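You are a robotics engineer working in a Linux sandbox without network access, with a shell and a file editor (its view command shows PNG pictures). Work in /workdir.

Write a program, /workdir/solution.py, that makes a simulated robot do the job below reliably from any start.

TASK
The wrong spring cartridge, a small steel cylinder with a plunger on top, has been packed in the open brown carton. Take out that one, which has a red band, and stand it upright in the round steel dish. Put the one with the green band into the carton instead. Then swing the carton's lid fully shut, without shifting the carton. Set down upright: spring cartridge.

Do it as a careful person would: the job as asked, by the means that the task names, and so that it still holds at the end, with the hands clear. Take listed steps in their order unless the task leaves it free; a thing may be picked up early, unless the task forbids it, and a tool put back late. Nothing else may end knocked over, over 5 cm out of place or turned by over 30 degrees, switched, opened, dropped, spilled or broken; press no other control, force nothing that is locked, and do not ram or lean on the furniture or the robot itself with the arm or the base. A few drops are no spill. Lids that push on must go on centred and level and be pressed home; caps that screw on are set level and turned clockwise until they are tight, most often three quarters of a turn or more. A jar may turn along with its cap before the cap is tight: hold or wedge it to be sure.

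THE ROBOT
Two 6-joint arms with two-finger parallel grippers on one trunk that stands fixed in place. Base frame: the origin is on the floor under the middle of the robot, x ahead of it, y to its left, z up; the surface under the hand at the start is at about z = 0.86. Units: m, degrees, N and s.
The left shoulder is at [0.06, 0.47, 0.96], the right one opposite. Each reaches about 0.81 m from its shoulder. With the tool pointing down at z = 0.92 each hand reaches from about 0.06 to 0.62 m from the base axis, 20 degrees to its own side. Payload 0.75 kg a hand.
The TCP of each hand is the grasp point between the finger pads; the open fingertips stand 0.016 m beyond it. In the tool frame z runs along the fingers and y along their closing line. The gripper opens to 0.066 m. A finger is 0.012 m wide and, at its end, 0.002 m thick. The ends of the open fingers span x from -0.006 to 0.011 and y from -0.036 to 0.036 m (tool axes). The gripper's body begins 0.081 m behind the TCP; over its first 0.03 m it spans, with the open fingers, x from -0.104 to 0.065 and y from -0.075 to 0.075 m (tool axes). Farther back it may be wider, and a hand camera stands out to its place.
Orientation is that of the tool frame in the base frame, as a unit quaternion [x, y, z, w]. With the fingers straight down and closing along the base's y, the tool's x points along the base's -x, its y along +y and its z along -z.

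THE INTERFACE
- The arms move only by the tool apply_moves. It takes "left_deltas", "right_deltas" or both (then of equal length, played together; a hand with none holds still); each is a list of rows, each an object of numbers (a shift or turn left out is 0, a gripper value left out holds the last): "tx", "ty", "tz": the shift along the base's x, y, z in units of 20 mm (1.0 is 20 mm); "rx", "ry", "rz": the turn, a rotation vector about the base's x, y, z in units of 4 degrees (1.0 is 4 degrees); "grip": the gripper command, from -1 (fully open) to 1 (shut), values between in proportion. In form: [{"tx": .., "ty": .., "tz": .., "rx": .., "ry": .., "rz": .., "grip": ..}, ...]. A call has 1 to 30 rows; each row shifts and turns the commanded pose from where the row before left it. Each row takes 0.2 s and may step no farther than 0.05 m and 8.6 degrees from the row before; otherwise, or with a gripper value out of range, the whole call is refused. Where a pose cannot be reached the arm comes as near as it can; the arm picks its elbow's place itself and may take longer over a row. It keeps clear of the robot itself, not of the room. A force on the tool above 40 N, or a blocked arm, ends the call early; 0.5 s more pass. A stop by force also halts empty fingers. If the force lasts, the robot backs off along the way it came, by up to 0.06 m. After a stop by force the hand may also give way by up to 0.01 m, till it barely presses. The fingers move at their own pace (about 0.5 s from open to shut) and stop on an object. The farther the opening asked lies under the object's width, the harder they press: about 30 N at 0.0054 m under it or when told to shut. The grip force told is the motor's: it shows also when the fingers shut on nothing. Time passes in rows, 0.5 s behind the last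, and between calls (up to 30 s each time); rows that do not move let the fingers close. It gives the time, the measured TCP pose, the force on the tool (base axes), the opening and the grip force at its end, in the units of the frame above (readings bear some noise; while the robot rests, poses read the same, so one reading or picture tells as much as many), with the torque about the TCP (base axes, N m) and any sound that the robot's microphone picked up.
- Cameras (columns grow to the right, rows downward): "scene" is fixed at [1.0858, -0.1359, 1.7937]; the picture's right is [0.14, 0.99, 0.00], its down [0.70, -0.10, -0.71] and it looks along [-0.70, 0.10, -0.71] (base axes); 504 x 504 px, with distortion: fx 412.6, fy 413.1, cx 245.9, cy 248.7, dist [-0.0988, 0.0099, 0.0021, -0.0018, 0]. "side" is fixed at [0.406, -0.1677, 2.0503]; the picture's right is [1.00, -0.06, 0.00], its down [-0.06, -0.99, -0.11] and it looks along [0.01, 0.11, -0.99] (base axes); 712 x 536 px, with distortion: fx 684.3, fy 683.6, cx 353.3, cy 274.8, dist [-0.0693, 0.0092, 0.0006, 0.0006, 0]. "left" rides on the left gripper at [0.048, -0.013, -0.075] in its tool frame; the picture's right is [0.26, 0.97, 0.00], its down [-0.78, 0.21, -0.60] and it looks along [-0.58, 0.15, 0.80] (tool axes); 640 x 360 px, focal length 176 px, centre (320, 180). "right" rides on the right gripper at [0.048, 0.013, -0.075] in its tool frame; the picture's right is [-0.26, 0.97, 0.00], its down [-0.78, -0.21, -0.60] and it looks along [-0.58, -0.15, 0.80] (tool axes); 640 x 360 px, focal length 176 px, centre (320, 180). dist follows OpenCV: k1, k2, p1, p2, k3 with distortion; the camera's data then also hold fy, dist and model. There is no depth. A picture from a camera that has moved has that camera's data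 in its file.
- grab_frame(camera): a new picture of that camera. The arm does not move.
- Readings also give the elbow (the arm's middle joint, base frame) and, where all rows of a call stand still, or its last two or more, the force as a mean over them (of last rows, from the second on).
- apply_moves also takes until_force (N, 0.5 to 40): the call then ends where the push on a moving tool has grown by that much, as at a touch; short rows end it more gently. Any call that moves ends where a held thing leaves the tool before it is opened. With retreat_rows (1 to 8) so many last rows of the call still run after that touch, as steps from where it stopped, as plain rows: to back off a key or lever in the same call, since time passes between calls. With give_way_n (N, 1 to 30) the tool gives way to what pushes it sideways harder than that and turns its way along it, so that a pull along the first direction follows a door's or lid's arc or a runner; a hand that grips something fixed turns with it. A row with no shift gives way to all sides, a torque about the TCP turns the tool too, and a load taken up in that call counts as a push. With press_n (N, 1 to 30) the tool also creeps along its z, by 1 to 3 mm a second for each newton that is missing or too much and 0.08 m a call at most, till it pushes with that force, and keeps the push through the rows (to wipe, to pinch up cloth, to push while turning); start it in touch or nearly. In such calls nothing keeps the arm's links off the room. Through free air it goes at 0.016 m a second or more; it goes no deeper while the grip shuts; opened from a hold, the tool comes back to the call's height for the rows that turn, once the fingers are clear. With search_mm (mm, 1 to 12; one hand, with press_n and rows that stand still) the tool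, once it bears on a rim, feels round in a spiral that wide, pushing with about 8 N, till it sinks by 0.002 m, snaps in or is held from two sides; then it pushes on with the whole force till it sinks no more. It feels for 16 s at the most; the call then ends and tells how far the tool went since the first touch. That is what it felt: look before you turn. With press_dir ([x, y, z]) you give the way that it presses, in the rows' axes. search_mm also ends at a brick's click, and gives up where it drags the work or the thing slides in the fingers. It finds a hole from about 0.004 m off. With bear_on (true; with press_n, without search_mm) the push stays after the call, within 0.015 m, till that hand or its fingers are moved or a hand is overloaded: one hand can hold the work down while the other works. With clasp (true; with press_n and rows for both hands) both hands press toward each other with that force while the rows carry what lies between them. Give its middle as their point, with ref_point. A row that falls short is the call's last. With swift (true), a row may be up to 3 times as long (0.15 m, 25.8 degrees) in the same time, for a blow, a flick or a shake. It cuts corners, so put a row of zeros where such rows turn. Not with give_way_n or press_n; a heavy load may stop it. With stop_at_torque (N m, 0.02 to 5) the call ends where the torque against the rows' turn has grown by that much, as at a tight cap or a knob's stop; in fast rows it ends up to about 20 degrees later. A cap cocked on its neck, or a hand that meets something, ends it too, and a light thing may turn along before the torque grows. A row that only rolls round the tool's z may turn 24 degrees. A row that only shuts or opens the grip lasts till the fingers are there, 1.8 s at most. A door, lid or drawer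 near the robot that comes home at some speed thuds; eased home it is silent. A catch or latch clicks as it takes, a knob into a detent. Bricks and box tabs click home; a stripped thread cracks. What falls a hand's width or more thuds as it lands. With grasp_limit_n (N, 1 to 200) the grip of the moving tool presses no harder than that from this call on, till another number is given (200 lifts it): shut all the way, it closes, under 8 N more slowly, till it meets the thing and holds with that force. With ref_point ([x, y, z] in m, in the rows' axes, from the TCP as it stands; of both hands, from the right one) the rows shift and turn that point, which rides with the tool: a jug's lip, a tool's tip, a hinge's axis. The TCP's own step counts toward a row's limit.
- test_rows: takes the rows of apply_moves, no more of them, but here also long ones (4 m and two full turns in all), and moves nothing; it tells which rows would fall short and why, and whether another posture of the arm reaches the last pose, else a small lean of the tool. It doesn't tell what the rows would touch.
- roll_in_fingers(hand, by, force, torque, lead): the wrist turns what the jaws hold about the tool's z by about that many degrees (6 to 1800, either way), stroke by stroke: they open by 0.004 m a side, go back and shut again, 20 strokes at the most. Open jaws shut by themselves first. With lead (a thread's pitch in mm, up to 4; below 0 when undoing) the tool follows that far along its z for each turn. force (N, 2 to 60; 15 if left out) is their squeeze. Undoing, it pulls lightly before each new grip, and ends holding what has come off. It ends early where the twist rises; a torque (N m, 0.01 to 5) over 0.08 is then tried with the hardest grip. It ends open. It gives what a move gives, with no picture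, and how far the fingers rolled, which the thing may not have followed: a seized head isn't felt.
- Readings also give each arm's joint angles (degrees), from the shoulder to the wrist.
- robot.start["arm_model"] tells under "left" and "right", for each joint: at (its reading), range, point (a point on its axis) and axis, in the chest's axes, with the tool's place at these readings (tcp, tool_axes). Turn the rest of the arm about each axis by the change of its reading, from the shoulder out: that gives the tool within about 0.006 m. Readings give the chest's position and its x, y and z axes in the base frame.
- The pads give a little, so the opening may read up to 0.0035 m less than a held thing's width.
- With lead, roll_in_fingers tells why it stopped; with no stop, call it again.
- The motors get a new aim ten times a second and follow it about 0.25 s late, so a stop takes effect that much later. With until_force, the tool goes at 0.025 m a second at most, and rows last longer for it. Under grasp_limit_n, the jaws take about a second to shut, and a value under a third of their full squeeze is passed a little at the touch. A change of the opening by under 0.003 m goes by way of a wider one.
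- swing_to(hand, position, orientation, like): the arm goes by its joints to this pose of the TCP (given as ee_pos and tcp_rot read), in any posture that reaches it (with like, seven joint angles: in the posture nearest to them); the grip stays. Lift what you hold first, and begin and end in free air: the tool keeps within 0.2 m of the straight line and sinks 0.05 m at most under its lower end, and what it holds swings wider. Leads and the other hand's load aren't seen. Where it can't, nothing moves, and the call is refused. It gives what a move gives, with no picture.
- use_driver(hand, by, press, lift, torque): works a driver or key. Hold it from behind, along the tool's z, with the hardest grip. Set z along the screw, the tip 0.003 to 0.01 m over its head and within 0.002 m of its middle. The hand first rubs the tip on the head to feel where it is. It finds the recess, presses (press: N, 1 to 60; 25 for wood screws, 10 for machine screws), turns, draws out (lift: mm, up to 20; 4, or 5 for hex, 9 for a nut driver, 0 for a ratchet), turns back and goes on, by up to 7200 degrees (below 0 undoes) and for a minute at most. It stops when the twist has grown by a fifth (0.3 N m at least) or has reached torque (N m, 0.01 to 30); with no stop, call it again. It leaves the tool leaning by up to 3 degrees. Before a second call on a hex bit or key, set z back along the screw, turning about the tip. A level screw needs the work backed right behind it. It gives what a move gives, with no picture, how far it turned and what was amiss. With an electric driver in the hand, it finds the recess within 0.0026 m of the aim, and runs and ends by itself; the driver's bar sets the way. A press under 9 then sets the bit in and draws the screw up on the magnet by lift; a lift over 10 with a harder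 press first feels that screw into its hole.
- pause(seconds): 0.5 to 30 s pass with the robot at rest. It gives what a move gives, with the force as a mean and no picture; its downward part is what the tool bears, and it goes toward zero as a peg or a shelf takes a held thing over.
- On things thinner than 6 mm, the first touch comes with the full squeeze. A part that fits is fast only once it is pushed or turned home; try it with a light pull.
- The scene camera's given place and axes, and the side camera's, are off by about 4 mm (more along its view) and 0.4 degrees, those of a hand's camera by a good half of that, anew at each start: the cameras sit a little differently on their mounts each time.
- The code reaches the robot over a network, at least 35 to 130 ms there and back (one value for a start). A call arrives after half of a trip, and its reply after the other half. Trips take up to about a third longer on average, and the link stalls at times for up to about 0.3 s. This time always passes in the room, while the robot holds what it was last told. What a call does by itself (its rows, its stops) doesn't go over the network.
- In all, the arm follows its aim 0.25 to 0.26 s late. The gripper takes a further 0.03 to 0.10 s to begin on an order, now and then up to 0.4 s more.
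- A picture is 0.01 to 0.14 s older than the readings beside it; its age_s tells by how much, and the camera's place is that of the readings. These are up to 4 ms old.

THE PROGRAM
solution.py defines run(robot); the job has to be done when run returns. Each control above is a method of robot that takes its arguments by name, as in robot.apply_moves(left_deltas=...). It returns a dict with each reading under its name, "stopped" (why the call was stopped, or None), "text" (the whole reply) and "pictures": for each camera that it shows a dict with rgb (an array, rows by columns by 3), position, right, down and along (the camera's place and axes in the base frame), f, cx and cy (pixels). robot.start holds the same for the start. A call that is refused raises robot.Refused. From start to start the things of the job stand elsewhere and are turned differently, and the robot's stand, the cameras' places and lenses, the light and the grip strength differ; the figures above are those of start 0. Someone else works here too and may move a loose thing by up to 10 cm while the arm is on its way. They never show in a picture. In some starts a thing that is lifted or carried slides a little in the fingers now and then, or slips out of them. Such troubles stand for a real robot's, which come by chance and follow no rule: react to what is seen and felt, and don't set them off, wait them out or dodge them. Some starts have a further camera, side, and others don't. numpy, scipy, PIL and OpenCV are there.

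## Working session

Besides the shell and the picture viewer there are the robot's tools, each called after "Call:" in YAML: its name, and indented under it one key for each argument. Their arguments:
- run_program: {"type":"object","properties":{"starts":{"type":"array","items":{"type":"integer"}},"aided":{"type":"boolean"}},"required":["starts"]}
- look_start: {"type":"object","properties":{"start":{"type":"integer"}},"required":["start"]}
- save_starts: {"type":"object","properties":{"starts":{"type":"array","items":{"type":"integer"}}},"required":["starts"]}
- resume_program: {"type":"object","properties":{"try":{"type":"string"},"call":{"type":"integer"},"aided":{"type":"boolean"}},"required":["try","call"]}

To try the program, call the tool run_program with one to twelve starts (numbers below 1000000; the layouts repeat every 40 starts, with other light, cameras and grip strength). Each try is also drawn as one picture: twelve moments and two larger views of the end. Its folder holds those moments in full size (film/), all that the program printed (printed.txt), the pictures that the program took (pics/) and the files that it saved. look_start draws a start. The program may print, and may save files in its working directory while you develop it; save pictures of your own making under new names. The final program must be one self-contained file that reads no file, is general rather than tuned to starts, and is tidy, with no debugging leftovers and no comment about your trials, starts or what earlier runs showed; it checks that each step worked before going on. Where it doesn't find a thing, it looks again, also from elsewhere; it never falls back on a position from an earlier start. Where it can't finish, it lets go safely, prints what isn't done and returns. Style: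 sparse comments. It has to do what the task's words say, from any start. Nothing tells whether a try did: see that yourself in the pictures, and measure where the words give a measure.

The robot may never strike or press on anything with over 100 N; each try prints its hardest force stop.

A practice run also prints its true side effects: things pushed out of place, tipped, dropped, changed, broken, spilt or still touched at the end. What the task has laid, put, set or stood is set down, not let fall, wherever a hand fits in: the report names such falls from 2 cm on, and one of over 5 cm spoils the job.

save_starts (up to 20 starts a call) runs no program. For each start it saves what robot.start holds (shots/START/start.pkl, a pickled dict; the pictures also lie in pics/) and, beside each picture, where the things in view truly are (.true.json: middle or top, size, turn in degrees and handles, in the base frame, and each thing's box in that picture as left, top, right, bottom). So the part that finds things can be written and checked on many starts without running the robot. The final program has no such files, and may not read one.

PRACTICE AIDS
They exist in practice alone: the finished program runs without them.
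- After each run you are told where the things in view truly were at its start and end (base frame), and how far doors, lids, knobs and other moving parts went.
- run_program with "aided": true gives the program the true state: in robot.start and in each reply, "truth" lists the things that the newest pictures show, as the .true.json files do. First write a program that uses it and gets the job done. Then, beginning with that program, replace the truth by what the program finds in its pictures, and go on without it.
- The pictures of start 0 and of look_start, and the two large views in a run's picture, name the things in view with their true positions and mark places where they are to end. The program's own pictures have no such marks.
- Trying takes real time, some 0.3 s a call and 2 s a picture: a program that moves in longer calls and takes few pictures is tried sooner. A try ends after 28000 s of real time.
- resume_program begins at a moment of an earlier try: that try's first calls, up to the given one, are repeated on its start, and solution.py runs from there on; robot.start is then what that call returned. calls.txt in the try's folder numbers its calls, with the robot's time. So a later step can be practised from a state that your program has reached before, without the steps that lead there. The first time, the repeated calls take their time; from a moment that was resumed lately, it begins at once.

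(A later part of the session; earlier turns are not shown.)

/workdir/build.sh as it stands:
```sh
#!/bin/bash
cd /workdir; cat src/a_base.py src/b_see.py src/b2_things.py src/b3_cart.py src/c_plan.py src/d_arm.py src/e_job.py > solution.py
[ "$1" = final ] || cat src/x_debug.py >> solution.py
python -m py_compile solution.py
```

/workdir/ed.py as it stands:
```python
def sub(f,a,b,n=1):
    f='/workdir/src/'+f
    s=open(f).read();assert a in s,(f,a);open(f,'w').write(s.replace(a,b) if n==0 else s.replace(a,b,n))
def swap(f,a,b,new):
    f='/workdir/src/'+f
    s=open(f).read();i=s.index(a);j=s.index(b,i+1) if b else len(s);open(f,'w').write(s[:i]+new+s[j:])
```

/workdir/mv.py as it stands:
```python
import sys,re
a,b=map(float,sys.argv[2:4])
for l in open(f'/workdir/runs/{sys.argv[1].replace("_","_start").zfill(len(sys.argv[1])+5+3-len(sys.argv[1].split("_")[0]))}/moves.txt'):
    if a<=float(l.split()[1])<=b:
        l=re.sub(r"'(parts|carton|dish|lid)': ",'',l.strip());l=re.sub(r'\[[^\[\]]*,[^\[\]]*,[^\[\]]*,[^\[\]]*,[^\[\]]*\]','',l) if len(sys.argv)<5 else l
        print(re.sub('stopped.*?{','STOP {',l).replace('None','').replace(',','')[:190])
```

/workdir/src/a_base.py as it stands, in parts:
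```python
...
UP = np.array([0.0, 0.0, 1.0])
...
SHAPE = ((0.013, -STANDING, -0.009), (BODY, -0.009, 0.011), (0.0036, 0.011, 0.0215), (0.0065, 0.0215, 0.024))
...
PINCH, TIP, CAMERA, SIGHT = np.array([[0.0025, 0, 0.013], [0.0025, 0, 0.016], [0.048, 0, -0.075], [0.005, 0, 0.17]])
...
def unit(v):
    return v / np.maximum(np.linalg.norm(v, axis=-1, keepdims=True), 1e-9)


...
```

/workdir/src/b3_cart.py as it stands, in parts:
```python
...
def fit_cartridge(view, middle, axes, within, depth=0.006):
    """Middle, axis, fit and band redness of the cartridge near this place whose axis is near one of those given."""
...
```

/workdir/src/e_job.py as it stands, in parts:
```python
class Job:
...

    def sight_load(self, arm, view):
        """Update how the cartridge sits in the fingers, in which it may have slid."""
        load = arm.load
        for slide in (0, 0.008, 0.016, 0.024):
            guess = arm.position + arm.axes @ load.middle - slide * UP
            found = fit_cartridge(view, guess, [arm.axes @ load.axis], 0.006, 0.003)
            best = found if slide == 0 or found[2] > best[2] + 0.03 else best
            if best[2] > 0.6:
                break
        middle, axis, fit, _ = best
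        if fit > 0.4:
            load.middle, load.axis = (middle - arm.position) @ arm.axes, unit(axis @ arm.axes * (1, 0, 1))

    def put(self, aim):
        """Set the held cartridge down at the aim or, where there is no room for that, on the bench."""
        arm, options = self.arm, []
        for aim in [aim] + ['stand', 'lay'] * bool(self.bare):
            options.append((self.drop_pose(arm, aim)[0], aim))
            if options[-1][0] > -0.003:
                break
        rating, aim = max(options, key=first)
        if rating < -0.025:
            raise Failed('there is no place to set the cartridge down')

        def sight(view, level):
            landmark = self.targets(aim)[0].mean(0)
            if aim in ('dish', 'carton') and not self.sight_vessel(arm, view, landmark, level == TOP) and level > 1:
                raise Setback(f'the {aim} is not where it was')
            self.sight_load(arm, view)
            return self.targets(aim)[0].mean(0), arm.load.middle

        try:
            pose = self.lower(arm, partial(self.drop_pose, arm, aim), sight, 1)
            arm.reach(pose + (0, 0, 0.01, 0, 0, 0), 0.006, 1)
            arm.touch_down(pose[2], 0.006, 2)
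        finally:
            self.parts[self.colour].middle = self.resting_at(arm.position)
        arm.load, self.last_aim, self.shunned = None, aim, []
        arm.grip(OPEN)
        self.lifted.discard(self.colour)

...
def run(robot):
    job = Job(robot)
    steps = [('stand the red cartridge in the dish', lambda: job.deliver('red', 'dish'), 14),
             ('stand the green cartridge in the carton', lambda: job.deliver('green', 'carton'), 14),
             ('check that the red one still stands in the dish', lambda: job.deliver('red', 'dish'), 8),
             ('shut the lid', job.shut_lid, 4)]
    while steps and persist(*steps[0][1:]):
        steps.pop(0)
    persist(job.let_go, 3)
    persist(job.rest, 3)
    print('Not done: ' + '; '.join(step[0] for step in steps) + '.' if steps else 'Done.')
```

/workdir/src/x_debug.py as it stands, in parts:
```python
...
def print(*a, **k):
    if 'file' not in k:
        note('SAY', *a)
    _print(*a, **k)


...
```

View /workdir/v/a.png

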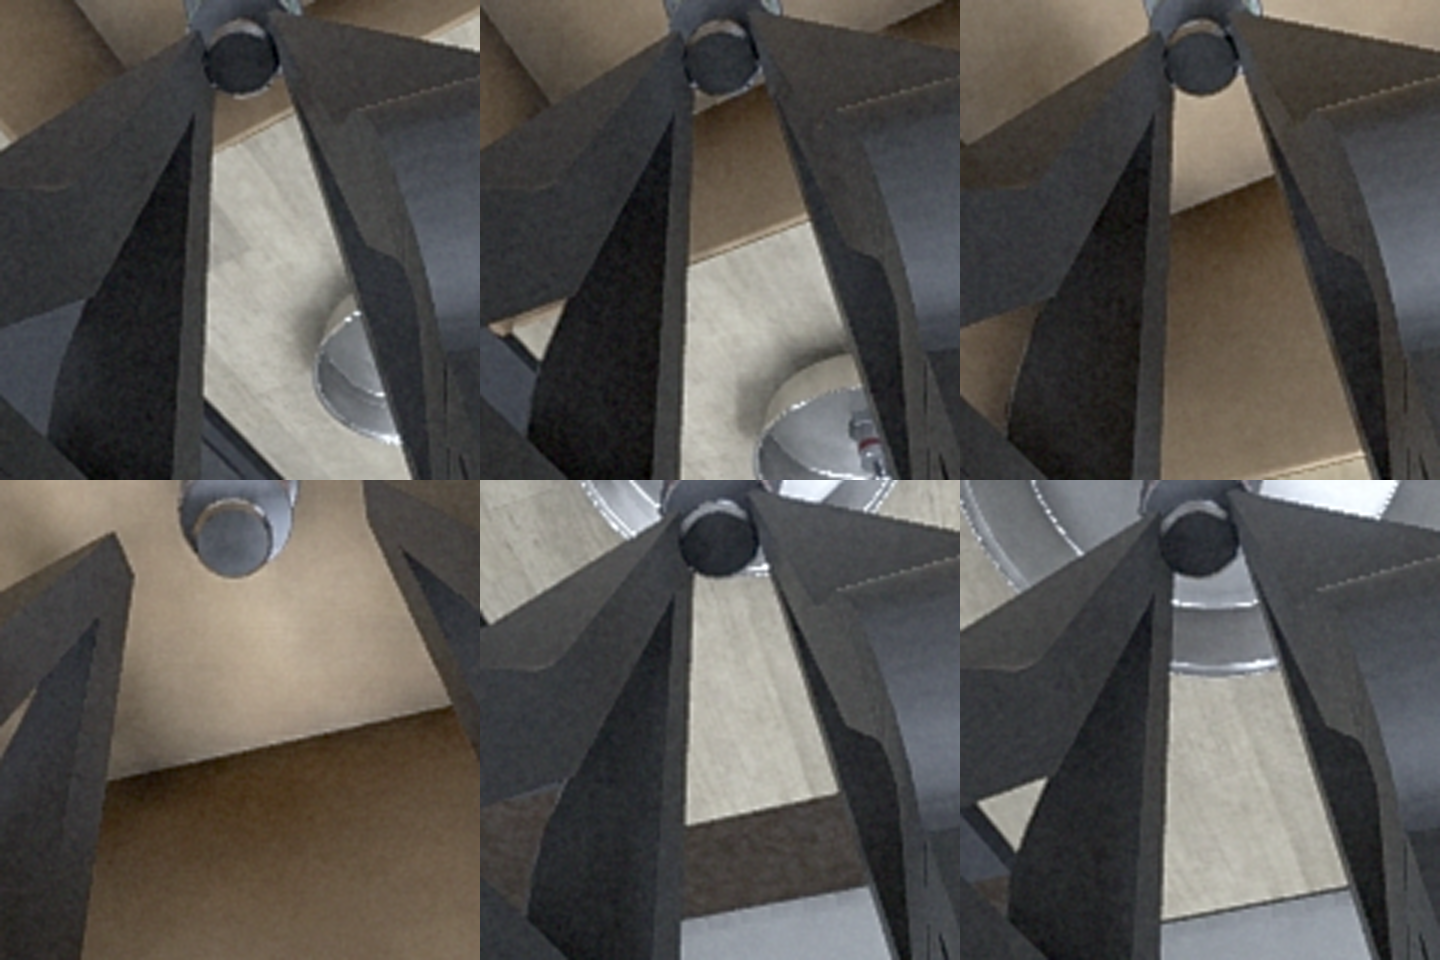

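```bash
cd /workdir && python br.py 19_17 126 160 | cut -c1-200; python mv.py 19_17 128 160 a | cut -c1-250
```

```text
 127.8 #22 call 80 right {[([450, -319, 887], 0), ([447, -60, 938], 1)], [450, -322], [450, -50, 0.0], 110.1}
 127.8    at [448 -62 970] want [448 -62 972][-103   -3    0] dz 4 E [ 1.8  1.3 -0.2] gap 0.0127
 127.8    hand [ 1 -1  0] [ 0.2  0.5 -0.1] 0.76
 127.8    cart [445 -62 919] moved [ 1  4 -3] axis [ 5. 15. 55.] fit 0.39 red 0.0
 127.8    cart [442 -67 917] moved [-1 -1  3] axis [-2.  0. 57.] fit 0.48 red -0.16
 127.8    cart [443 -65 906] moved [-1  1  0] axis [ 5. 15. 55.] fit 0.39 red 0.0
 127.8    cart [439 -72 899] moved [-5 -5  1] axis [ 2. -4. 57.] fit 0.49 red -0.19
 133.4 #23 call 85 right {[([450, -319, 887], 0), ([451, -47, 914], 1)], [450, -322], [450, -50, 0.0], 110.1}
 133.4    at [451 -49 946] want [451 -49 947][-103   -3    0] dz 3 E [ 2.1  1.8 -0.3] gap 0.0127
 133.4    hand [-1  0  0] [ 0.2 -0.1  0.1] 0.76
 133.4    cart [449 -50 894] moved [2 4 1] axis [ 4. 15. 55.] fit 0.37 red -0.0
 133.4    cart [447 -52 885] moved [ 0  2 -1] axis [ 1. 15. 55.] fit 0.38 red 0.0
 133.4    cart [443 -58 879] moved [-3 -4  1] axis [ 0. -3. 57.] fit 0.47 red -0.21
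 133.4    cart [443 -58 870] moved [-4 -4  1] axis [ 4.  4. 57.] fit 0.45 red 0.03
 133.4 SAY Trying again: things are not where they were seen.
 133.4 BEGIN survey
 133.4 #24 call 86 scene {[([450, -319, 887], 0), ([450, -47, 914], 1)], [450, -322], [450, -50, 0.0], 110.1}
 133.4 carton [444 -43] [ -0.5 110. ] 0.6
 133.4 dish [ 444 -317] 0.86
 133.4    way [455 -45 961][-103   -3    0] [ 447  -80 1051][-103  -12    2] [-89  19  20  20  20  20  20]
 137.5    !! stopped in row 3 (right hand): the force on the tool passed its limit at 40 N (the readings are from after the stop); the commanded pose 
 137.5 SAY Trying again: stopped in row 3 (right hand): the force on the tool passed its limit at 40 N (the readings are from after the stop); the com
 137.5 BEGIN survey
 137.5 #25 call 88 scene {[([450, -319, 887], 0), ([447, -57, 917], 2)], [450, -322], [450, -50, 0.0], 110.1}
 137.5 carton [444 -43] [ -0.7 110. ] 0.64
 137.5 dish [ 444 -317] 0.87
 137.5 BEGIN put
 137.5    drop carton 18 [430 -50 946][48  0  0]
 137.5    drop carton 18 [430 -50 946][48  0  0]
 137.5    way [430 -50 946][48  0  0] [ 400  -83 1051][48  3  0] [19 20 20 20 20 20 20 20]
 137.5    way [447 -59 949][-103   -2    0] [ 443  -79 1054][-103  -11    4] [19 20 20 20 20 20 20 20]
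 148.6    route right [ 400  -83 1051][48  3  0] 25 19
 154.7    !! stopped in row 26 (right hand): the force on the tool passed its limit at 40 N (the readings are from after the stop); the commanded pose
 154.7 SAY Trying again: stopped in row 26 (right hand): the force on the tool passed its limit at 40 N (the readings are from after the stop); the co
 154.7 BEGIN survey
 154.7 #26 call 98 scene {[([450, -319, 887], 0), ([400, -75, 1001], 2)], [450, -322], [450, -50, 0.0], 110.1}
 154.7 carton [444 -44] [ -0.1 110. ] 0.76
 154.7 dish [ 444 -318] 0.89
 154.7 BEGIN put
 154.7    drop carton 19 [430 -51 946][48  0  0]
 154.7    drop carton 19 [430 -51 946][48  0  0]
 154.7    way [430 -51 946][48  0  0] [ 394  -91 1051][48  0  0] [19 20 20 20 20 20 20 20]
 158.3    route right [ 394  -91 1051][48  0  0] 2 20
 159.5 #27 call 102 right {[([450, -319, 887], 0), ([390, -88, 1017], 3)], [450, -322], [450, -50, 0.0], 110.1}
 159.5    at [ 392  -88 1049] want [ 394  -91 1051][48  0  0] dz 3 E [ 2.2  1.7 -0.2] gap 0.0127
 159.5    hand [-13  -1   6] [ 5.1 -3.1 -0.1] 0.6
 159.5    cart [405 -76 990] moved [-4 -1  0] axis [-0. -4. 57.] fit 0.55 red -0.24
 159.5    cart [407 -74 984] moved [-2  1  2] axis [ 2. -3. 57.] fit 0.54 red -0.29
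 159.5    cart [411 -73 977] moved [2 3 3] axis [ 1.  0. 57.] fit 0.51 red -0.39
 159.5    cart [414 -71 969] moved [5 4 3] axis [ 2.  1. 57.] fit 0.51 red -0.33
 159.5    drop carton 16 [449 -62 943][81  6  0]
 159.5    way [449 -62 943][81  6  0] [ 442 -110 1048][81 12  0] [19 20 20 20 20 20 20 20]
 159.5    route right [ 442 -110 1048][81 12  0] 7 -32

81 130.2 right 2 [447 -56 955] 0.0127 32.1 [-22.6 -25.8 -9.0] [47.2 48.0 0.0 34.7 -0.9 95.5 149.9]  {[([450 -319 887] 0) ([446 -55 926] 1)] [450 -322] [450 -50 0.0] 110.1}
82 131.2 right 2 [450 -54 958] 0.0127 32.1 [-18.3 -19.2 -5.8] [47.3 48.7 0.0 32.9 -1.2 96.0 149.6]  {[([450 -319 887] 0) ([450 -53 929] 1)] [450 -322] [450 -50 0.0] 110.1}
83 132.4 right 3 [452 -48 949] 0.0127 32.2 [4.8 4.4 7.0] [47.6 49.5 0.0 33.0 -1.3 94.2 149.7]  {[([450 -319 887] 0) ([452 -46 920] 2)] [450 -322] [450 -50 0.0] 110.1}
84 133.4 right 2 [451 -49 943] 0.0127 31.7 [6.2 5.3 6.8] [47.6 49.7 0.0 33.8 -1.3 93.8 149.7]  {[([450 -319 887] 0) ([451 -47 914] 1)] [450 -322] [450 -50 0.0] 110.1}
87 137.5 right 3 [447 -59 946] 0.0127 32.2 [-19.0 -23.0 -5.1] [47.3 47.1 0.0 38.2 -1.6 93.1 149.7] STOP {[([450 -319 887] 0) ([447 -58 917] 2)] [450 -322] [450 -50 0.0] 110.1}
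89 140.2 right 3 [444 -66 939] 0.0127 32.0 [25.4 29.1 2.9] [47.0 46.4 0.0 40.6 -1.6 93.0 149.5]  {[([450 -319 887] 0) ([444 -65 911] 3)] [450 -322] [450 -50 0.0] 110.1}
90 141.4 right 3 [444 -70 961] 0.0127 31.8 [25.8 27.8 5.7] [46.8 43.7 0.0 41.5 -1.7 93.1 149.2]  {[([450 -319 887] 0) ([444 -69 933] 2)] [450 -322] [450 -50 0.0] 110.1}
91 142.6 right 3 [446 -75 974] 0.0127 31.7 [10.3 10.1 -3.2] [46.8 42.4 0.0 41.5 -3.0 93.9 149.2]  {[([450 -319 887] 0) ([446 -74 945] 3)] [450 -322] [450 -50 0.0] 110.1}
92 143.8 right 3 [444 -72 994] 0.0127 32.2 [14.9 16.8 0.8] [46.8 39.4 0.0 43.3 -2.0 91.8 149.0]  {[([450 -319 887] 0) ([445 -69 965] 4)] [450 -322] [450 -50 0.0] 110.1}
93 145.0 right 3 [ 442  -76 1001] 0.0127 31.9 [-1.8 -1.2 -10.4] [46.5 38.8 0.0 42.9 -1.9 93.3 148.8]  {[([450 -319 887] 0) ([443 -74 973] 3)] [450 -322] [450 -50 0.0] 110.1}
94 146.2 right 3 [ 444  -76 1021] 0.0127 31.9 [-0.4 -0.2 -9.5] [45.8 37.5 0.0 41.4 -0.2 93.7 148.5]  {[([450 -319 887] 0) ([445 -72 993] 5)] [450 -322] [450 -50 0.0] 110.1}
95 147.4 right 3 [ 445  -80 1036] 0.0127 31.9 [2.9 2.6 -7.5] [45.9 36.0 0.0 41.2 -1.5 93.7 148.5]  {[([450 -319 887] 0) ([448 -76 1008] 7)] [450 -322] [450 -50 0.0] 110.1}
96 148.6 right 3 [ 442  -77 1056] 0.0127 31.8 [25.1 26.5 11.7] [45.9 33.6 0.0 42.0 -0.4 92.2 148.3]  {[([450 -319 887] 0) ([446 -72 1029] 10)] [450 -322] [450 -50 0.0] 110.1}
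97 154.7 right 26 [ 402  -74 1030] 0.0127 32.0 [-3.1 -5.0 -2.6] [49.9 41.8 0.0 31.7 -2.0 109.1 6.8] STOP {[([450 -319 887] 0) ([400 -75 1001] 2)] [450 -322] [450 -50 0.0] 110.1}
99 157.1 right 3 [ 396  -80 1031] 0.0127 31.9 [25.0 28.4 10.5] [50.0 36.6 0.0 40.9 -2.0 104.0 7.1]  {[([450 -319 887] 0) ([394 -80 1002] 3)] [450 -322] [450 -50 0.0] 110.1}
100 158.3 right 3 [ 392  -82 1045] 0.0127 32.4 [21.5 24.5 9.4] [50.4 34.3 0.0 42.1 -2.6 103.2 7.3]  {[([450 -319 887] 0) ([392 -81 1016] 5)] [450 -322] [450 -50 0.0] 110.1}
101 159.5 right 3 [ 392  -88 1046] 0.0127 32.4 [-1.9 0.6 -2.9] [50.0 34.3 0.0 42.1 -2.4 104.7 1.2]  {[([450 -319 887] 0) ([390 -88 1017] 3)] [450 -322] [450 -50 0.0] 110.1}
```

```bash
cd /workdir && cat > t_fr.py <<'E'
import glob,re,numpy as np
for f in sorted(glob.glob('runs/01[4-9]*/moves.txt')+glob.glob('runs/02*/moves.txt')):
    R=[]
    for l in open(f):
        m=re.findall(r'\[([^\[\]]*)\]',l)
        try: F=np.array(m[1].replace(',',' ').split(),float);J=np.array(m[2].replace(',',' ').split(),float)
        except Exception: continue
        R.append((np.linalg.norm(F),J[3],'passed its limit' in l))
    R=np.array(R);lo=R[:,1]<55
    print(f.split('/')[1],'maxF %.0f'%R[:,0].max(),'min elbow %.0f'%R[:,1].min(),'scale %.1f'%(np.quantile(R[lo,0]*np.sin(np.radians(R[lo,1])),0.9) if lo.any() else 0),'stops',int(R[:,2].sum()))
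E
python t_fr.py; grep -n -A3 "passed its limit" runs/019_start17/calls.txt | cut -c1-600 | head -20
```

```text
014_start1 maxF 38 min elbow 30 scale 22.4 stops 0
014_start10 maxF 34 min elbow 40 scale 21.7 stops 0
014_start12 maxF 36 min elbow 40 scale 23.3 stops 0
014_start20 maxF 34 min elbow 32 scale 20.9 stops 0
014_start3 maxF 39 min elbow 35 scale 23.5 stops 0
014_start5 maxF 28 min elbow 51 scale 21.3 stops 0
014_start8 maxF 38 min elbow 35 scale 23.4 stops 0
014_start9 maxF 39 min elbow 35 scale 23.3 stops 0
016_start10 maxF 34 min elbow 35 scale 20.0 stops 0
016_start13 maxF 39 min elbow 39 scale 23.5 stops 0
016_start19 maxF 36 min elbow 30 scale 21.9 stops 0
016_start22 maxF 35 min elbow 32 scale 20.4 stops 0
016_start24 maxF 32 min elbow 40 scale 19.9 stops 0
016_start27 maxF 38 min elbow 40 scale 23.8 stops 0
016_start30 maxF 35 min elbow 40 scale 22.0 stops 0
016_start32 maxF 37 min elbow 35 scale 22.7 stops 0
016_start5 maxF 37 min elbow 33 scale 20.9 stops 0
016_start7 maxF 37 min elbow 29 scale 22.2 stops 0
018_start11 maxF 26 min elbow 42 scale 16.7 stops 0
018_start14 maxF 33 min elbow 39 scale 20.7 stops 0
018_start2 maxF 37 min elbow 24 scale 23.2 stops 0
018_start23 maxF 33 min elbow 40 scale 22.4 stops 0
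018_start26 maxF 35 min elbow 38 scale 22.9 stops 0
018_start39 maxF 34 min elbow 40 scale 19.5 stops 0
019_start15 maxF 36 min elbow 36 scale 19.8 stops 0
019_start16 maxF 33 min elbow 39 scale 19.4 stops 0
019_start17 maxF 39 min elbow 32 scale 24.8 stops 2
019_start18 maxF 38 min elbow 29 scale 22.3 stops 0
019_start21 maxF 37 min elbow 40 scale 22.4 stops 0
019_start25 maxF 36 min elbow 33 scale 22.0 stops 0
019_start28 maxF 36 min elbow 39 scale 22.0 stops 0
019_start29 maxF 39 min elbow 38 scale 24.4 stops 0
```

```bash
cd /workdir && python - <<'E'
from ed import *
swap('e_job.py','    def sight_load(','    def put(','''    def sight_load(self, arm, view):
        """Update how the cartridge sits in the fingers, in which it may have slid, even till they hold its head."""
        load = arm.load
        if arm.gap < 0.017:
            load.middle = PINCH - 0.004 * UP - np.mean(SHAPE[3][1:]) * load.axis
            return
        best = 0.4
        for slide in (0, 0.008, 0.016):
            guess = arm.position + arm.axes @ load.middle - slide * UP
            middle, axis, fit, _ = fit_cartridge(view, guess, [arm.axes @ load.axis], 0.006, 0.003)
            middle, axis = (middle - arm.position) @ arm.axes, axis @ arm.axes
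            if fit > best and middle[2] - SHAPE[1][2] * abs(axis[2]) < TIP[2] + 0.003:
                best, seen = fit + 0.03, (middle, unit(axis * (1, 0, 1)))
            if best > 0.6:
                break
        if best > 0.4:
            load.middle, load.axis = seen

''')
E
grep -h "touch.*load (" runs/01[4-8]*/trace.txt | grep -o "load.*" | sort | uniq -c | sort -k5 -n | awk '{printf "%s %s %s %s | ", $3,$4,$5,$6}'; echo; python br.py 19_18 97 190 | grep -v -E "way|route|cart " | cut -c1-170;  python mv.py 19_18 97 104 a | cut -c1-250; python mv.py 19_18 168 188 a | cut -c1-250
```

```text
([-2, 0, 6], -54) | ([2, -1, 9], 97) | ([3, -1, 9], -94) | ([1, 0, 10], 10) | ([3, -1, 10], -96) | ([3, 1, 10], 1) | ([4, 1, 10], 92) | ([5, 0, 10], 102) | ([2, -1, 11], 4) | ([2, 0, 11], 5) | ([0, -1, 12], -41) | ([1, -1, 12], -51) | ([2, 0, 12], 26) | ([-1, -2, 13], 4) | ([0, -1, 13], 18) | ([0, 0, 13], -49) | ([0, 0, 13], 19) | ([2, -1, 13], 0) | ([2, -1, 13], 12) | ([2, 0, 13], 17) | ([3, 0, 13], 21) | ([0, 0, 14], 23) | ([0, 0, 14], 4) | ([1, 1, 14], 3) | ([2, 0, 14], 2) | ([3, 0, 14], 7) | ([3, 1, 14], 29) | ([5, 0, 14], 90) | ([-2, -2, 15], 1) | ([-2, 0, 15], 2) | ([0, 0, 15], 0) | ([1, 1, 15], 6) | ([3, 1, 15], 19) | ([1, -1, 16], 2) | ([1, 0, 17], 6) | ([0, 0, 18], 4) | ([1, -1, 18], 4) | ([1, 1, 18], 5) | ([4, -1, 18], 13) | ([-2, -1, 19], 10) | ([0, -1, 19], 1) | ([-2, 0, 20], 3) | ([3, 0, 20], 0) | ([11, 1, 30], 28) | ([10, 2, 31], 21) | ([6, -1, 31], 21) | ([7, 3, 31], 18) | ([5, 0, 32], -2) | ([12, 0, 34], 25) | ([15, -1, 35], 37) | ([2, -7, 36], -7) | ([2, -7, 36], 2) | ([-1, -7, 38], -4) | ([-1, 0, 43], 0) | 
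  97.5 #13 call 60 right {[([364, 32, 876], 0), ([249, -161, 873], 0)], [420, -328], [450, 0, 0.0], 110.7}
  97.5    at [370  31 909] want [371  30 908][-12 -16  12] dz 0 E [ 0.4  1.2 -1.5] gap 0.0459
  97.5    hand [ 0  1 -1] [-0.8 -0.1  0.1] 0.63
  99.7 grip 0 0.0129 [370  31 910]
  99.7 BEGIN put
  99.7    drop dish 20 [ 422 -329  921][-12 -15   0]
  99.7    drop dish 20 [ 422 -329  921][-12 -15   0]
 102.7 SAY Trying again: the cartridge slipped out of the fingers.
 102.7 BEGIN survey
 103.6    !! stopped in row 1 (right hand): the held thing left the tool; the commanded pose is now the measured one []
 103.6 SAY Trying again: stopped in row 1 (right hand): the held thing left the tool; the commanded pose is now the measured one.
 103.6 BEGIN survey
 116.4 #14 call 73 scene {[([370, 24, 876], 0), ([249, -161, 873], 0)], [420, -328], [450, 0, 0.0], 110.7}
 116.4 carton [448   0] [ -0.5 110. ] 0.76
 116.4 dish [ 417 -328] 0.8
 122.8 #15 call 76 right {[([370, 24, 876], 0), ([249, -161, 873], 0)], [420, -328], [450, 0, 0.0], 110.7}
 122.8    at [ 352  -47 1030] want [ 349  -50 1026][67 32  0] dz 0 E [-0.4  1.1 -1.4] gap 0.0
 122.8    hand [-2 -1  1] [ 1.2  0.5 -0.5] 0.76
 122.8    spots [[378, 34]]
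 122.8 found red [373  24 879] [ 0.  0. 10.] 0.59
 122.8    grasp right 0.017 5 [377  21 908][125  32   7]
 122.8    grasp left 0.017 -605 [371  22 908][-181   -1  -10]
 122.8    grasp right 0.0 -1 [377  20 890][-28 -15   6]
 122.8    grasp left 0.0 -600 [371  21 891][-184    0  -11]
 122.8    grasp right 0.017 0 [377  21 908][125  32   7]
 122.8    grasp left 0.017 -34 [370  22 908][-181   -2   -8]
 122.8    grasp right 0.0 -4 [378  21 891][119  32  12]
 122.8    grasp left 0.0 -49 [371  21 891][-182   -1  -10]
 122.8    grasp right 0.017 5 [377  21 908][125  32   7]
 122.8 choose ('r', 'head', 'dish', np.int64(5))
 122.8 BEGIN pick
 131.2 grip 0.046 0.0455 [ 350  -46 1029]
 131.2    grasp right 0.017 5 [377  21 908][125  32   7]
 136.1 #16 call 81 right {[([370, 24, 876], 0), ([249, -161, 873], 0)], [420, -328], [450, 0, 0.0], 110.7}
 136.1    at [ 388   14 1028] want [ 388   13 1028][95 29  5] dz 0 E [ 0.7  1.6 -1.9] gap 0.0455
 136.1    hand [-1 -5  3] [0.2 0.5 0.8] 0.7
 136.1    grasp right 0.017 4 [374  25 909][-2 -4 10]
 147.4 #17 call 87 right {[([370, 24, 876], 0), ([249, -161, 873], 0)], [420, -328], [450, 0, 0.0], 110.7}
 147.4    at [ 380   24 1002] want [380  24 999][-12  -4  18] dz 4 E [ 0.9  2.2 -1.1] gap 0.0455
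 147.4    hand [ 0 -2  0] [ 0.9 -0.3  0.9] 0.61
 151.7 #18 call 91 right {[([370, 24, 876], 0), ([249, -161, 873], 0)], [420, -328], [450, 0, 0.0], 110.7}
 151.7    at [382  24 950] want [381  25 954][-7 -4 14] dz 2 E [ 1.7  1.9 -0.2] gap 0.0455
 151.7    hand [ 0  3 -3] [-0.2 -0.9 -0.4] 0.51
 157.2 #19 call 96 right {[([370, 24, 876], 0), ([249, -161, 873], 0)], [420, -328], [450, 0, 0.0], 110.7}
 157.2    at [376  25 910] want [376  25 909][-2 -4 10] dz -2 E [ 1.6  0.9 -0.6] gap 0.0455
 157.2    hand [-4  0  3] [ 0.4  0.1 -1.2] 0.49
 159.3 #20 call 98 right {[([370, 24, 876], 0), ([249, -161, 873], 0)], [420, -328], [450, 0, 0.0], 110.7}
 159.3    at [376  25 907] want [375  24 909][-2 -4 10] dz 0 E [ 1.6  0.9 -0.6] gap 0.0455
 159.3    hand [-5  0  4] [-1.   0.8 -1.5] 0.47
 164.5    reach off 5 [ 0 -1 -5] [377  23 909][-2 -4 10]
 166.5 #21 call 105 right {[([370, 24, 876], 0), ([249, -161, 873], 0)], [420, -328], [450, 0, 0.0], 110.7}
 166.5    at [378  24 908] want [377  23 909][-2 -4 10] dz 4 E [ 1.6  0.9 -0.6] gap 0.0455
 166.5    hand [-2  1 -3] [ 0.4  0.4 -1.3] 0.69
 170.8 grip 0 0.0129 [375  24 910]
 170.8 BEGIN put
 170.8    drop dish 20 [ 421 -328  921][-1 -4  0]
 170.8    drop dish 20 [ 421 -328  921][-1 -4  0]
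 186.7    !! stopped in row 13 (right hand): the held thing left the tool; the commanded pose is now the measured one ['heard: thud']
 186.7 SAY Trying again: the cartridge slipped out of the fingers.
 186.7 BEGIN survey
 189.6 #22 call 121 scene {[([373, -226, 872], 95), ([249, -161, 873], 0)], [420, -328], [450, 0, 0.0], 110.7}
 189.6 carton [449   0] [ -0.6 110. ] 0.77
 189.6 dish [ 417 -328] 0.79

59 97.5 right 2 [370  31 910] 0.0459 0.0 [1.9 3.5 -4.7] [52.2 51.1 0.0 39.5 18.0 85.1 63.2]  {[([364 32 876] 0) ([249 -161 873] 0)] [420 -328] [450 0 0.0] 110.7}
61 99.7 right 3 [370  31 910] 0.0129 33.4 [20.6 26.9 2.5] [52.2 51.0 0.0 39.6 18.1 85.0 63.1]  {[([364 32 877] 0) ([249 -161 873] 0)] [420 -328] [450 0 0.0] 110.7}
62 101.5 right 3 [376  28 921] 0.0129 33.0 [-7.5 -8.6 -8.9] [51.3 51.0 0.0 37.7 18.9 86.7 63.1]  {[([369 30 888] 1) ([249 -161 873] 0)] [420 -328] [450 0 0.0] 110.7}
63 102.7 right 3 [382  30 946] 0.0 25.5 [2.5 4.6 -0.6] [51.1 51.1 0.0 32.7 18.2 89.6 59.0]  {[([370 24 876] 0) ([249 -161 873] 0)] [420 -328] [450 0 0.0] 110.7}
64 103.6 right 3 [382  29 944] 0.0 25.1 [-12.2 -13.5 -5.9] [51.1 51.0 0.0 33.3 18.2 89.3 59.2] STOP {[([370 24 876] 0) ([249 -161 873] 0)] [420 -328] [450 0 0.0] 110.7}
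106 168.4 right 2 [376  22 906] 0.0455 0.0 [-3.6 -6.3 -7.9] [54.9 50.6 0.0 39.5 7.0 85.6 55.3]  {[([370 24 876] 0) ([249 -161 873] 0)] [420 -328] [450 0 0.0] 110.7}
107 169.4 right 2 [376  24 908] 0.0455 0.1 [0.2 -1.2 -6.3] [55.0 50.4 0.0 39.6 7.1 85.3 54.7]  {[([370 24 876] 0) ([249 -161 873] 0)] [420 -328] [450 0 0.0] 110.7}
108 170.8 right 3 [375  24 909] 0.0129 33.5 [14.7 21.4 0.1] [55.0 50.3 0.0 39.5 7.2 85.4 54.6]  {[([370 24 877] 1) ([249 -161 873] 0)] [420 -328] [450 0 0.0] 110.7}
109 172.6 right 3 [373  26 922] 0.0129 33.4 [-7.8 -7.9 -8.7] [54.8 50.3 0.0 37.3 8.8 87.5 49.7]  {[([367 26 890] 2) ([249 -161 873] 0)] [420 -328] [450 0 0.0] 110.7}
110 173.8 right 3 [382  24 934] 0.0129 33.3 [19.1 28.6 2.4] [53.5 50.2 0.0 35.4 10.2 88.3 48.7]  {[([376 26 902] 4) ([249 -161 873] 0)] [420 -328] [450 0 0.0] 110.7}
111 175.0 right 3 [382  21 954] 0.0129 33.1 [22.2 29.9 5.0] [53.2 45.3 0.0 41.1 10.5 84.6 53.2]  {[([376 25 922] 9) ([249 -161 873] 0)] [420 -328] [450 0 0.0] 110.7}
112 176.3 right 3 [382  19 967] 0.0129 32.8 [19.0 24.2 3.5] [53.5 43.6 0.0 41.6 9.3 84.5 59.0]  {[([377 24 935] 9) ([249 -161 873] 0)] [420 -328] [450 0 0.0] 110.7}
113 177.5 right 3 [378  21 982] 0.0129 32.9 [5.9 8.4 -3.5] [53.5 42.1 0.0 41.9 10.6 84.5 58.7]  {[([372 26 950] 11) ([249 -161 873] 0)] [420 -328] [450 0 0.0] 110.7}
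114 178.8 right 3 [380  18 999] 0.0129 32.7 [13.3 17.9 2.0] [53.5 40.3 0.0 41.9 9.6 84.3 63.7]  {[([376 25 968] 12) ([249 -161 873] 0)] [420 -328] [450 0 0.0] 110.7}
115 180.0 right 3 [ 378   20 1010] 0.0129 32.4 [10.7 12.2 -1.1] [53.5 40.2 0.0 40.3 10.2 85.5 64.2]  {[([374 27 978] 13) ([249 -161 873] 0)] [420 -328] [450 0 0.0] 110.7}
116 181.2 right 3 [ 377   22 1031] 0.0129 33.1 [19.1 26.9 8.5] [53.4 37.9 0.0 41.0 11.3 83.8 64.2]  {[([373 31 1000] 16) ([249 -161 873] 0)] [420 -328] [450 0 0.0] 110.7}
117 182.5 right 3 [ 377   20 1039] 0.0129 32.7 [1.7 3.9 -6.4] [52.8 37.3 0.0 40.6 12.4 84.4 64.1]  {[([374 29 1009] 17) ([249 -161 873] 0)] [420 -328] [450 0 0.0] 110.7}
118 183.7 right 3 [ 379   18 1056] 0.0129 33.1 [2.5 4.2 -5.4] [52.3 35.9 0.0 40.6 13.6 83.8 63.7]  {[([376 29 1026] 19) ([249 -161 873] 0)] [420 -328] [450 0 0.0] 110.7}
119 186.7 right 14 [ 413 -250 1063] 0.0 25.5 [-13.9 -7.7 -7.1] [29.3 12.1 0.0 74.0 5.7 95.4 30.3] STOP {[([373 -226 872] 95) ([249 -161 873] 0)] [420 -328] [450 0 0.0] 110.7}
```

```bash
cd /workdir && sed -i "s/job.deliver('red', 'dish'), 14)/job.deliver('red', 'dish'), 20)/; s/job.deliver('green', 'carton'), 14)/job.deliver('green', 'carton'), 20)/" src/e_job.py && ./build.sh
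```

```text
(no output)
```

Call:
run_program:
  starts: [47,41,45,49,71,73,74,75,76,77,78,51]
  aided: true

```text
start 47: the program ran to its end; ended at 386 s after 247 calls; force stops 3, the hardest at 40 N; side effects: none; picture: runs/020_start47/film.png
truly, at the start (base frame, m): spring cartridge middle [0.45, 0.051, 0.876], turned -90.0 degrees; dish top [0.453, -0.201, 0.874], turned 6.0 degrees; spring cartridge middle [0.315, -0.242, 0.873], turned 52.0 degrees; parts carton middle [0.45, 0.05, 0.916], turned 0.0 degrees; carton lid middle [0.45, 0.161, 1.054], turned to 110.1 degrees (shut 0.0, open 175.0); carton tuck flap middle [0.45, 0.177, 1.128], turned to -4.0 degrees (shut -4.0, open 35.0); lifting lever middle [0.579, 0.321, 1.044], turned to 0.0 degrees (shut 0.0, open 30.0); gauge zero key middle [0.579, 0.385, 0.985], slid to -0.0 (shut 0.0, open 0.002); gauge spindle middle [0.589, 0.385, 0.998], slid to -0.0 (shut 0.0, open 0.03); cartridge plunger middle [0.315, -0.242, 0.892], slid to -0.0 (shut 0.0, open 0.009); sample key middle [0.52, 0.52, 0.888], slid to -0.0 (shut 0.0, open 0.002); tare key middle [0.52, 0.546, 0.888], slid to -0.0 (shut 0.0, open 0.002); height gauge middle [0.615, 0.385, 0.967], turned -90.0 degrees; steel parts dish middle [0.453, -0.201, 0.881], turned 6.0 degrees; counting scale middle [0.61, 0.57, 0.886], turned -90.0 degrees; tester power switch middle [0.528, 0.72, 0.895], turned to -35.0 degrees (shut -35.0, open 35.0)
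truly, at the end (base frame, m): spring cartridge middle [0.453, -0.201, 0.887], turned -87.0 degrees; dish top [0.453, -0.201, 0.874], turned 6.0 degrees; spring cartridge middle [0.439, 0.071, 0.876], turned 153.0 degrees; parts carton middle [0.45, 0.05, 0.916], turned 0.0 degrees; carton lid middle [0.45, 0.049, 0.972], turned to -0.0 degrees (shut 0.0, open 175.0); lifting lever middle [0.579, 0.321, 1.044], turned to 0.0 degrees (shut 0.0, open 30.0); gauge zero key middle [0.579, 0.385, 0.985], slid to -0.0 (shut 0.0, open 0.002); gauge spindle middle [0.589, 0.385, 0.998], slid to -0.0 (shut 0.0, open 0.03); sample key middle [0.52, 0.52, 0.888], slid to -0.0 (shut 0.0, open 0.002); tare key middle [0.52, 0.546, 0.888], slid to -0.0 (shut 0.0, open 0.002); cartridge plunger middle [0.453, -0.201, 0.906], slid to -0.0 (shut 0.0, open 0.009); steel parts dish middle [0.453, -0.201, 0.881], turned 6.0 degrees; height gauge middle [0.615, 0.385, 0.967], turned -90.0 degrees; counting scale middle [0.61, 0.57, 0.886], turned -90.0 degrees; bagged timing belt middle [0.627, -0.458, 0.865], turned 6.0 degrees
truly, parts that move: carton lid turns from 0 (shut) to 175 (open) degrees: 110.1 at the start, -0 to 110.2 on the way, -0 at the end; carton tuck flap turns from -4 (shut) to 35 (open) degrees: -4 at the start, -4 to 0.4 on the way, -0.6 at the end; lifting lever turns from 0 (shut) to 30 (open) degrees: 0 at the start, 0 to 0 on the way, 0 at the end; gauge zero key slides from 0 (shut) to 2 (open) mm: -0 at the start, -0 to -0 on the way, -0 at the end; gauge spindle slides from 0 (shut) to 30 (open) mm: -0 at the start, -0 to -0 on the way, -0 at the end; cartridge plunger slides from 0 (shut) to 9 (open) mm: -0 at the start, -0 to 0.2 on the way, -0 at the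 end; sample key slides from 0 (shut) to 2 (open) mm: -0 at the start, -0 to -0 on the way, -0 at the end; tare key slides from 0 (shut) to 2 (open) mm: -0 at the start, -0 to -0 on the way, -0 at the end
Trying again: stopped in row 2 (right hand): the force on the tool passed its limit at 40 N (the readings are from after the stop); the commanded pose is now the measured one.
Trying again: stopped in row 2 (right hand): the force on the tool passed its limit at 40 N (the readings are from after the stop); the commanded pose is now the measured one.
Trying again: stopped in row 2 (right hand): the force on the tool passed its limit at 40 N (the readings are from after the stop); the commanded pose is now the measured one.
Trying again: the cartridge slipped out of the fingers.
Done.

start 41: the program ran to its end; ended at 323 s after 209 calls; force stops 0; side effects: none; picture: runs/020_start41/film.png
truly, at the start (base frame, m): spring cartridge middle [0.45, 0.051, 0.876], turned -90.0 degrees; dish top [0.47, -0.15, 0.874], turned -90.0 degrees; spring cartridge middle [0.24, -0.209, 0.873], turned 157.0 degrees; parts carton middle [0.45, 0.05, 0.916], turned 0.0 degrees; carton lid middle [0.45, 0.161, 1.054], turned to 110.1 degrees (shut 0.0, open 175.0); carton tuck flap middle [0.45, 0.177, 1.128], turned to -4.0 degrees (shut -4.0, open 35.0); lifting lever middle [0.579, 0.321, 1.044], turned to 0.0 degrees (shut 0.0, open 30.0); gauge zero key middle [0.579, 0.385, 0.985], slid to -0.0 (shut 0.0, open 0.002); gauge spindle middle [0.589, 0.385, 0.998], slid to -0.0 (shut 0.0, open 0.03); sample key middle [0.52, 0.52, 0.888], slid to -0.0 (shut 0.0, open 0.002); tare key middle [0.52, 0.546, 0.888], slid to -0.0 (shut 0.0, open 0.002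); cartridge plunger middle [0.24, -0.209, 0.892], slid to -0.0 (shut 0.0, open 0.009); height gauge middle [0.615, 0.385, 0.967], turned -90.0 degrees; counting scale middle [0.61, 0.57, 0.886], turned -90.0 degrees; bagged timing belt middle [0.627, -0.458, 0.865], turned 6.0 degrees
truly, at the end (base frame, m): spring cartridge middle [0.473, -0.143, 0.887], turned -87.0 degrees; dish top [0.47, -0.15, 0.874], turned -90.0 degrees; spring cartridge middle [0.453, 0.079, 0.876], turned 146.0 degrees; parts carton middle [0.45, 0.05, 0.916], turned 0.0 degrees; carton lid middle [0.45, 0.049, 0.972], turned to -0.0 degrees (shut 0.0, open 175.0); lifting lever middle [0.579, 0.321, 1.044], turned to 0.0 degrees (shut 0.0, open 30.0); gauge zero key middle [0.579, 0.385, 0.985], slid to -0.0 (shut 0.0, open 0.002); gauge spindle middle [0.589, 0.385, 0.998], slid to -0.0 (shut 0.0, open 0.03); sample key middle [0.52, 0.52, 0.888], slid to -0.0 (shut 0.0, open 0.002); tare key middle [0.52, 0.546, 0.888], slid to -0.0 (shut 0.0, open 0.002); height gauge middle [0.615, 0.385, 0.967], turned -90.0 degrees; counting scale middle [0.61, 0.57, 0.886], turned -90.0 degrees; bagged timing belt middle [0.627, -0.458, 0.865], turned 6.0 degrees; cartridge plunger middle [0.473, -0.143, 0.906], slid to -0.0 (shut 0.0, open 0.009)
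truly, parts that move: carton lid turns from 0 (shut) to 175 (open) degrees: 110.1 at the start, -0 to 110.2 on the way, -0 at the end; carton tuck flap turns from -4 (shut) to 35 (open) degrees: -4 at the start, -4 to -0 on the way, -0.6 at the end; lifting lever turns from 0 (shut) to 30 (open) degrees: 0 at the start, 0 to 0 on the way, 0 at the end; gauge zero key slides from 0 (shut) to 2 (open) mm: -0 at the start, -0 to -0 on the way, -0 at the end; gauge spindle slides from 0 (shut) to 30 (open) mm: -0 at the start, -0 to -0 on the way, -0 at the end; sample key slides from 0 (shut) to 2 (open) mm: -0 at the start, -0 to -0 on the way, -0 at the end; tare key slides from 0 (shut) to 2 (open) mm: -0 at the start, -0 to -0 on the way, -0 at the end; cartridge plunger slides from 0 (shut) to 9 (open) mm: -0 at the start, -0 to 0.2 on the way, -0 at the end
Done.

start 45: the program ran to its end; ended at 421 s after 283 calls; force stops 0; side effects: none; picture: runs/020_start45/film.png
truly, at the start (base frame, m): spring cartridge middle [0.55, 0.051, 0.876], turned -90.0 degrees; dish top [0.553, -0.142, 0.874], turned -77.0 degrees; spring cartridge middle [0.357, -0.235, 0.873], turned -18.0 degrees; parts carton middle [0.55, 0.05, 0.916], turned 0.0 degrees; carton lid middle [0.55, 0.161, 1.054], turned to 110.1 degrees (shut 0.0, open 175.0); cartridge plunger middle [0.357, -0.235, 0.892], slid to -0.0 (shut 0.0, open 0.009); carton tuck flap middle [0.55, 0.177, 1.128], turned to -4.0 degrees (shut -4.0, open 35.0); lifting lever middle [0.679, 0.321, 1.044], turned to 0.0 degrees (shut 0.0, open 30.0); gauge zero key middle [0.679, 0.385, 0.985], slid to -0.0 (shut 0.0, open 0.002); gauge spindle middle [0.689, 0.385, 0.998], slid to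 -0.0 (shut 0.0, open 0.03)
truly, at the end (base frame, m): spring cartridge middle [0.559, -0.13, 0.887], turned -110.0 degrees; dish top [0.553, -0.142, 0.874], turned -77.0 degrees; spring cartridge middle [0.547, 0.015, 0.876], turned 50.0 degrees; parts carton middle [0.531, 0.015, 0.916], turned -1.0 degrees; carton lid middle [0.531, 0.014, 0.972], turned to -0.0 degrees (shut 0.0, open 175.0); lifting lever middle [0.679, 0.321, 1.044], turned to 0.0 degrees (shut 0.0, open 30.0); gauge spindle middle [0.689, 0.385, 0.998], slid to -0.0 (shut 0.0, open 0.03)
truly, parts that move: carton lid turns from 0 (shut) to 175 (open) degrees: 110.1 at the start, -0 to 112.2 on the way, -0 at the end; cartridge plunger slides from 0 (shut) to 9 (open) mm: -0 at the start, -0 to 3.3 on the way, -0 at the end; carton tuck flap turns from -4 (shut) to 35 (open) degrees: -4 at the start, -4 to 1 on the way, -0.6 at the end; lifting lever turns from 0 (shut) to 30 (open) degrees: 0 at the start, 0 to 0 on the way, 0 at the end; gauge zero key slides from 0 (shut) to 2 (open) mm: -0 at the start, -0 to -0 on the way, -0 at the end; gauge spindle slides from 0 (shut) to 30 (open) mm: -0 at the start, -0 to -0 on the way, -0 at the end; bagged timing belt top turns from 0 (shut) to 70 (open) degrees: 0 at the start, 0 to 0 on the way, 0 at the end
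Trying again: the cartridge is out of sight.
Done.

start 49: the program ran to its end; ended at 335 s after 249 calls; force stops 0; side effects: none; picture: runs/020_start49/film.png
truly, at the start (base frame, m): spring cartridge middle [0.5, 0.001, 0.876], turned -90.0 degrees; dish top [0.493, -0.283, 0.874], turned -67.0 degrees; spring cartridge middle [0.344, -0.227, 0.873], turned 22.0 degrees; parts carton middle [0.5, 0.0, 0.916], turned 0.0 degrees; carton lid middle [0.5, 0.111, 1.054], turned to 110.1 degrees (shut 0.0, open 175.0); cartridge plunger middle [0.344, -0.227, 0.892], slid to -0.0 (shut 0.0, open 0.009); steel parts dish middle [0.493, -0.283, 0.881], turned -67.0 degrees; gauge zero key middle [0.629, 0.335, 0.985], slid to -0.0 (shut 0.0, open 0.002); carton tuck flap middle [0.5, 0.127, 1.128], turned to -4.0 degrees (shut -4.0, open 35.0); gauge spindle middle [0.639, 0.335, 0.998], slid to -0.0 (shut 0.0, open 0.03); lifting lever middle [0.629, 0.271, 1.044], turned to 0.0 degrees (shut 0.0, open 30.0); tester power switch middle [0.578, 0.67, 0.895], turned to -35.0 degrees (shut -35.0, open 35.0)
truly, at the end (base frame, m): spring cartridge middle [0.342, -0.137, 0.873], turned -114.0 degrees; dish top [0.493, -0.283, 0.874], turned -67.0 degrees; spring cartridge middle [0.344, -0.227, 0.873], turned 22.0 degrees; parts carton middle [0.498, -0.002, 0.916], turned 0.0 degrees; carton lid middle [0.498, 0.11, 1.053], turned to 110.6 degrees (shut 0.0, open 175.0); cartridge plunger middle [0.344, -0.227, 0.892], slid to -0.0 (shut 0.0, open 0.009); gauge zero key middle [0.629, 0.335, 0.985], slid to -0.0 (shut 0.0, open 0.002); carton tuck flap middle [0.499, 0.126, 1.128], turned to -4.0 degrees (shut -4.0, open 35.0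); gauge spindle middle [0.639, 0.335, 0.998], slid to -0.0 (shut 0.0, open 0.03); lifting lever middle [0.629, 0.271, 1.044], turned to 0.0 degrees (shut 0.0, open 30.0); steel parts dish middle [0.493, -0.283, 0.881], turned -67.0 degrees; tester power switch middle [0.578, 0.67, 0.895], turned to -35.0 degrees (shut -35.0, open 35.0); cartridge plunger middle [0.342, -0.137, 0.892], slid to -0.0 (shut 0.0, open 0.009)
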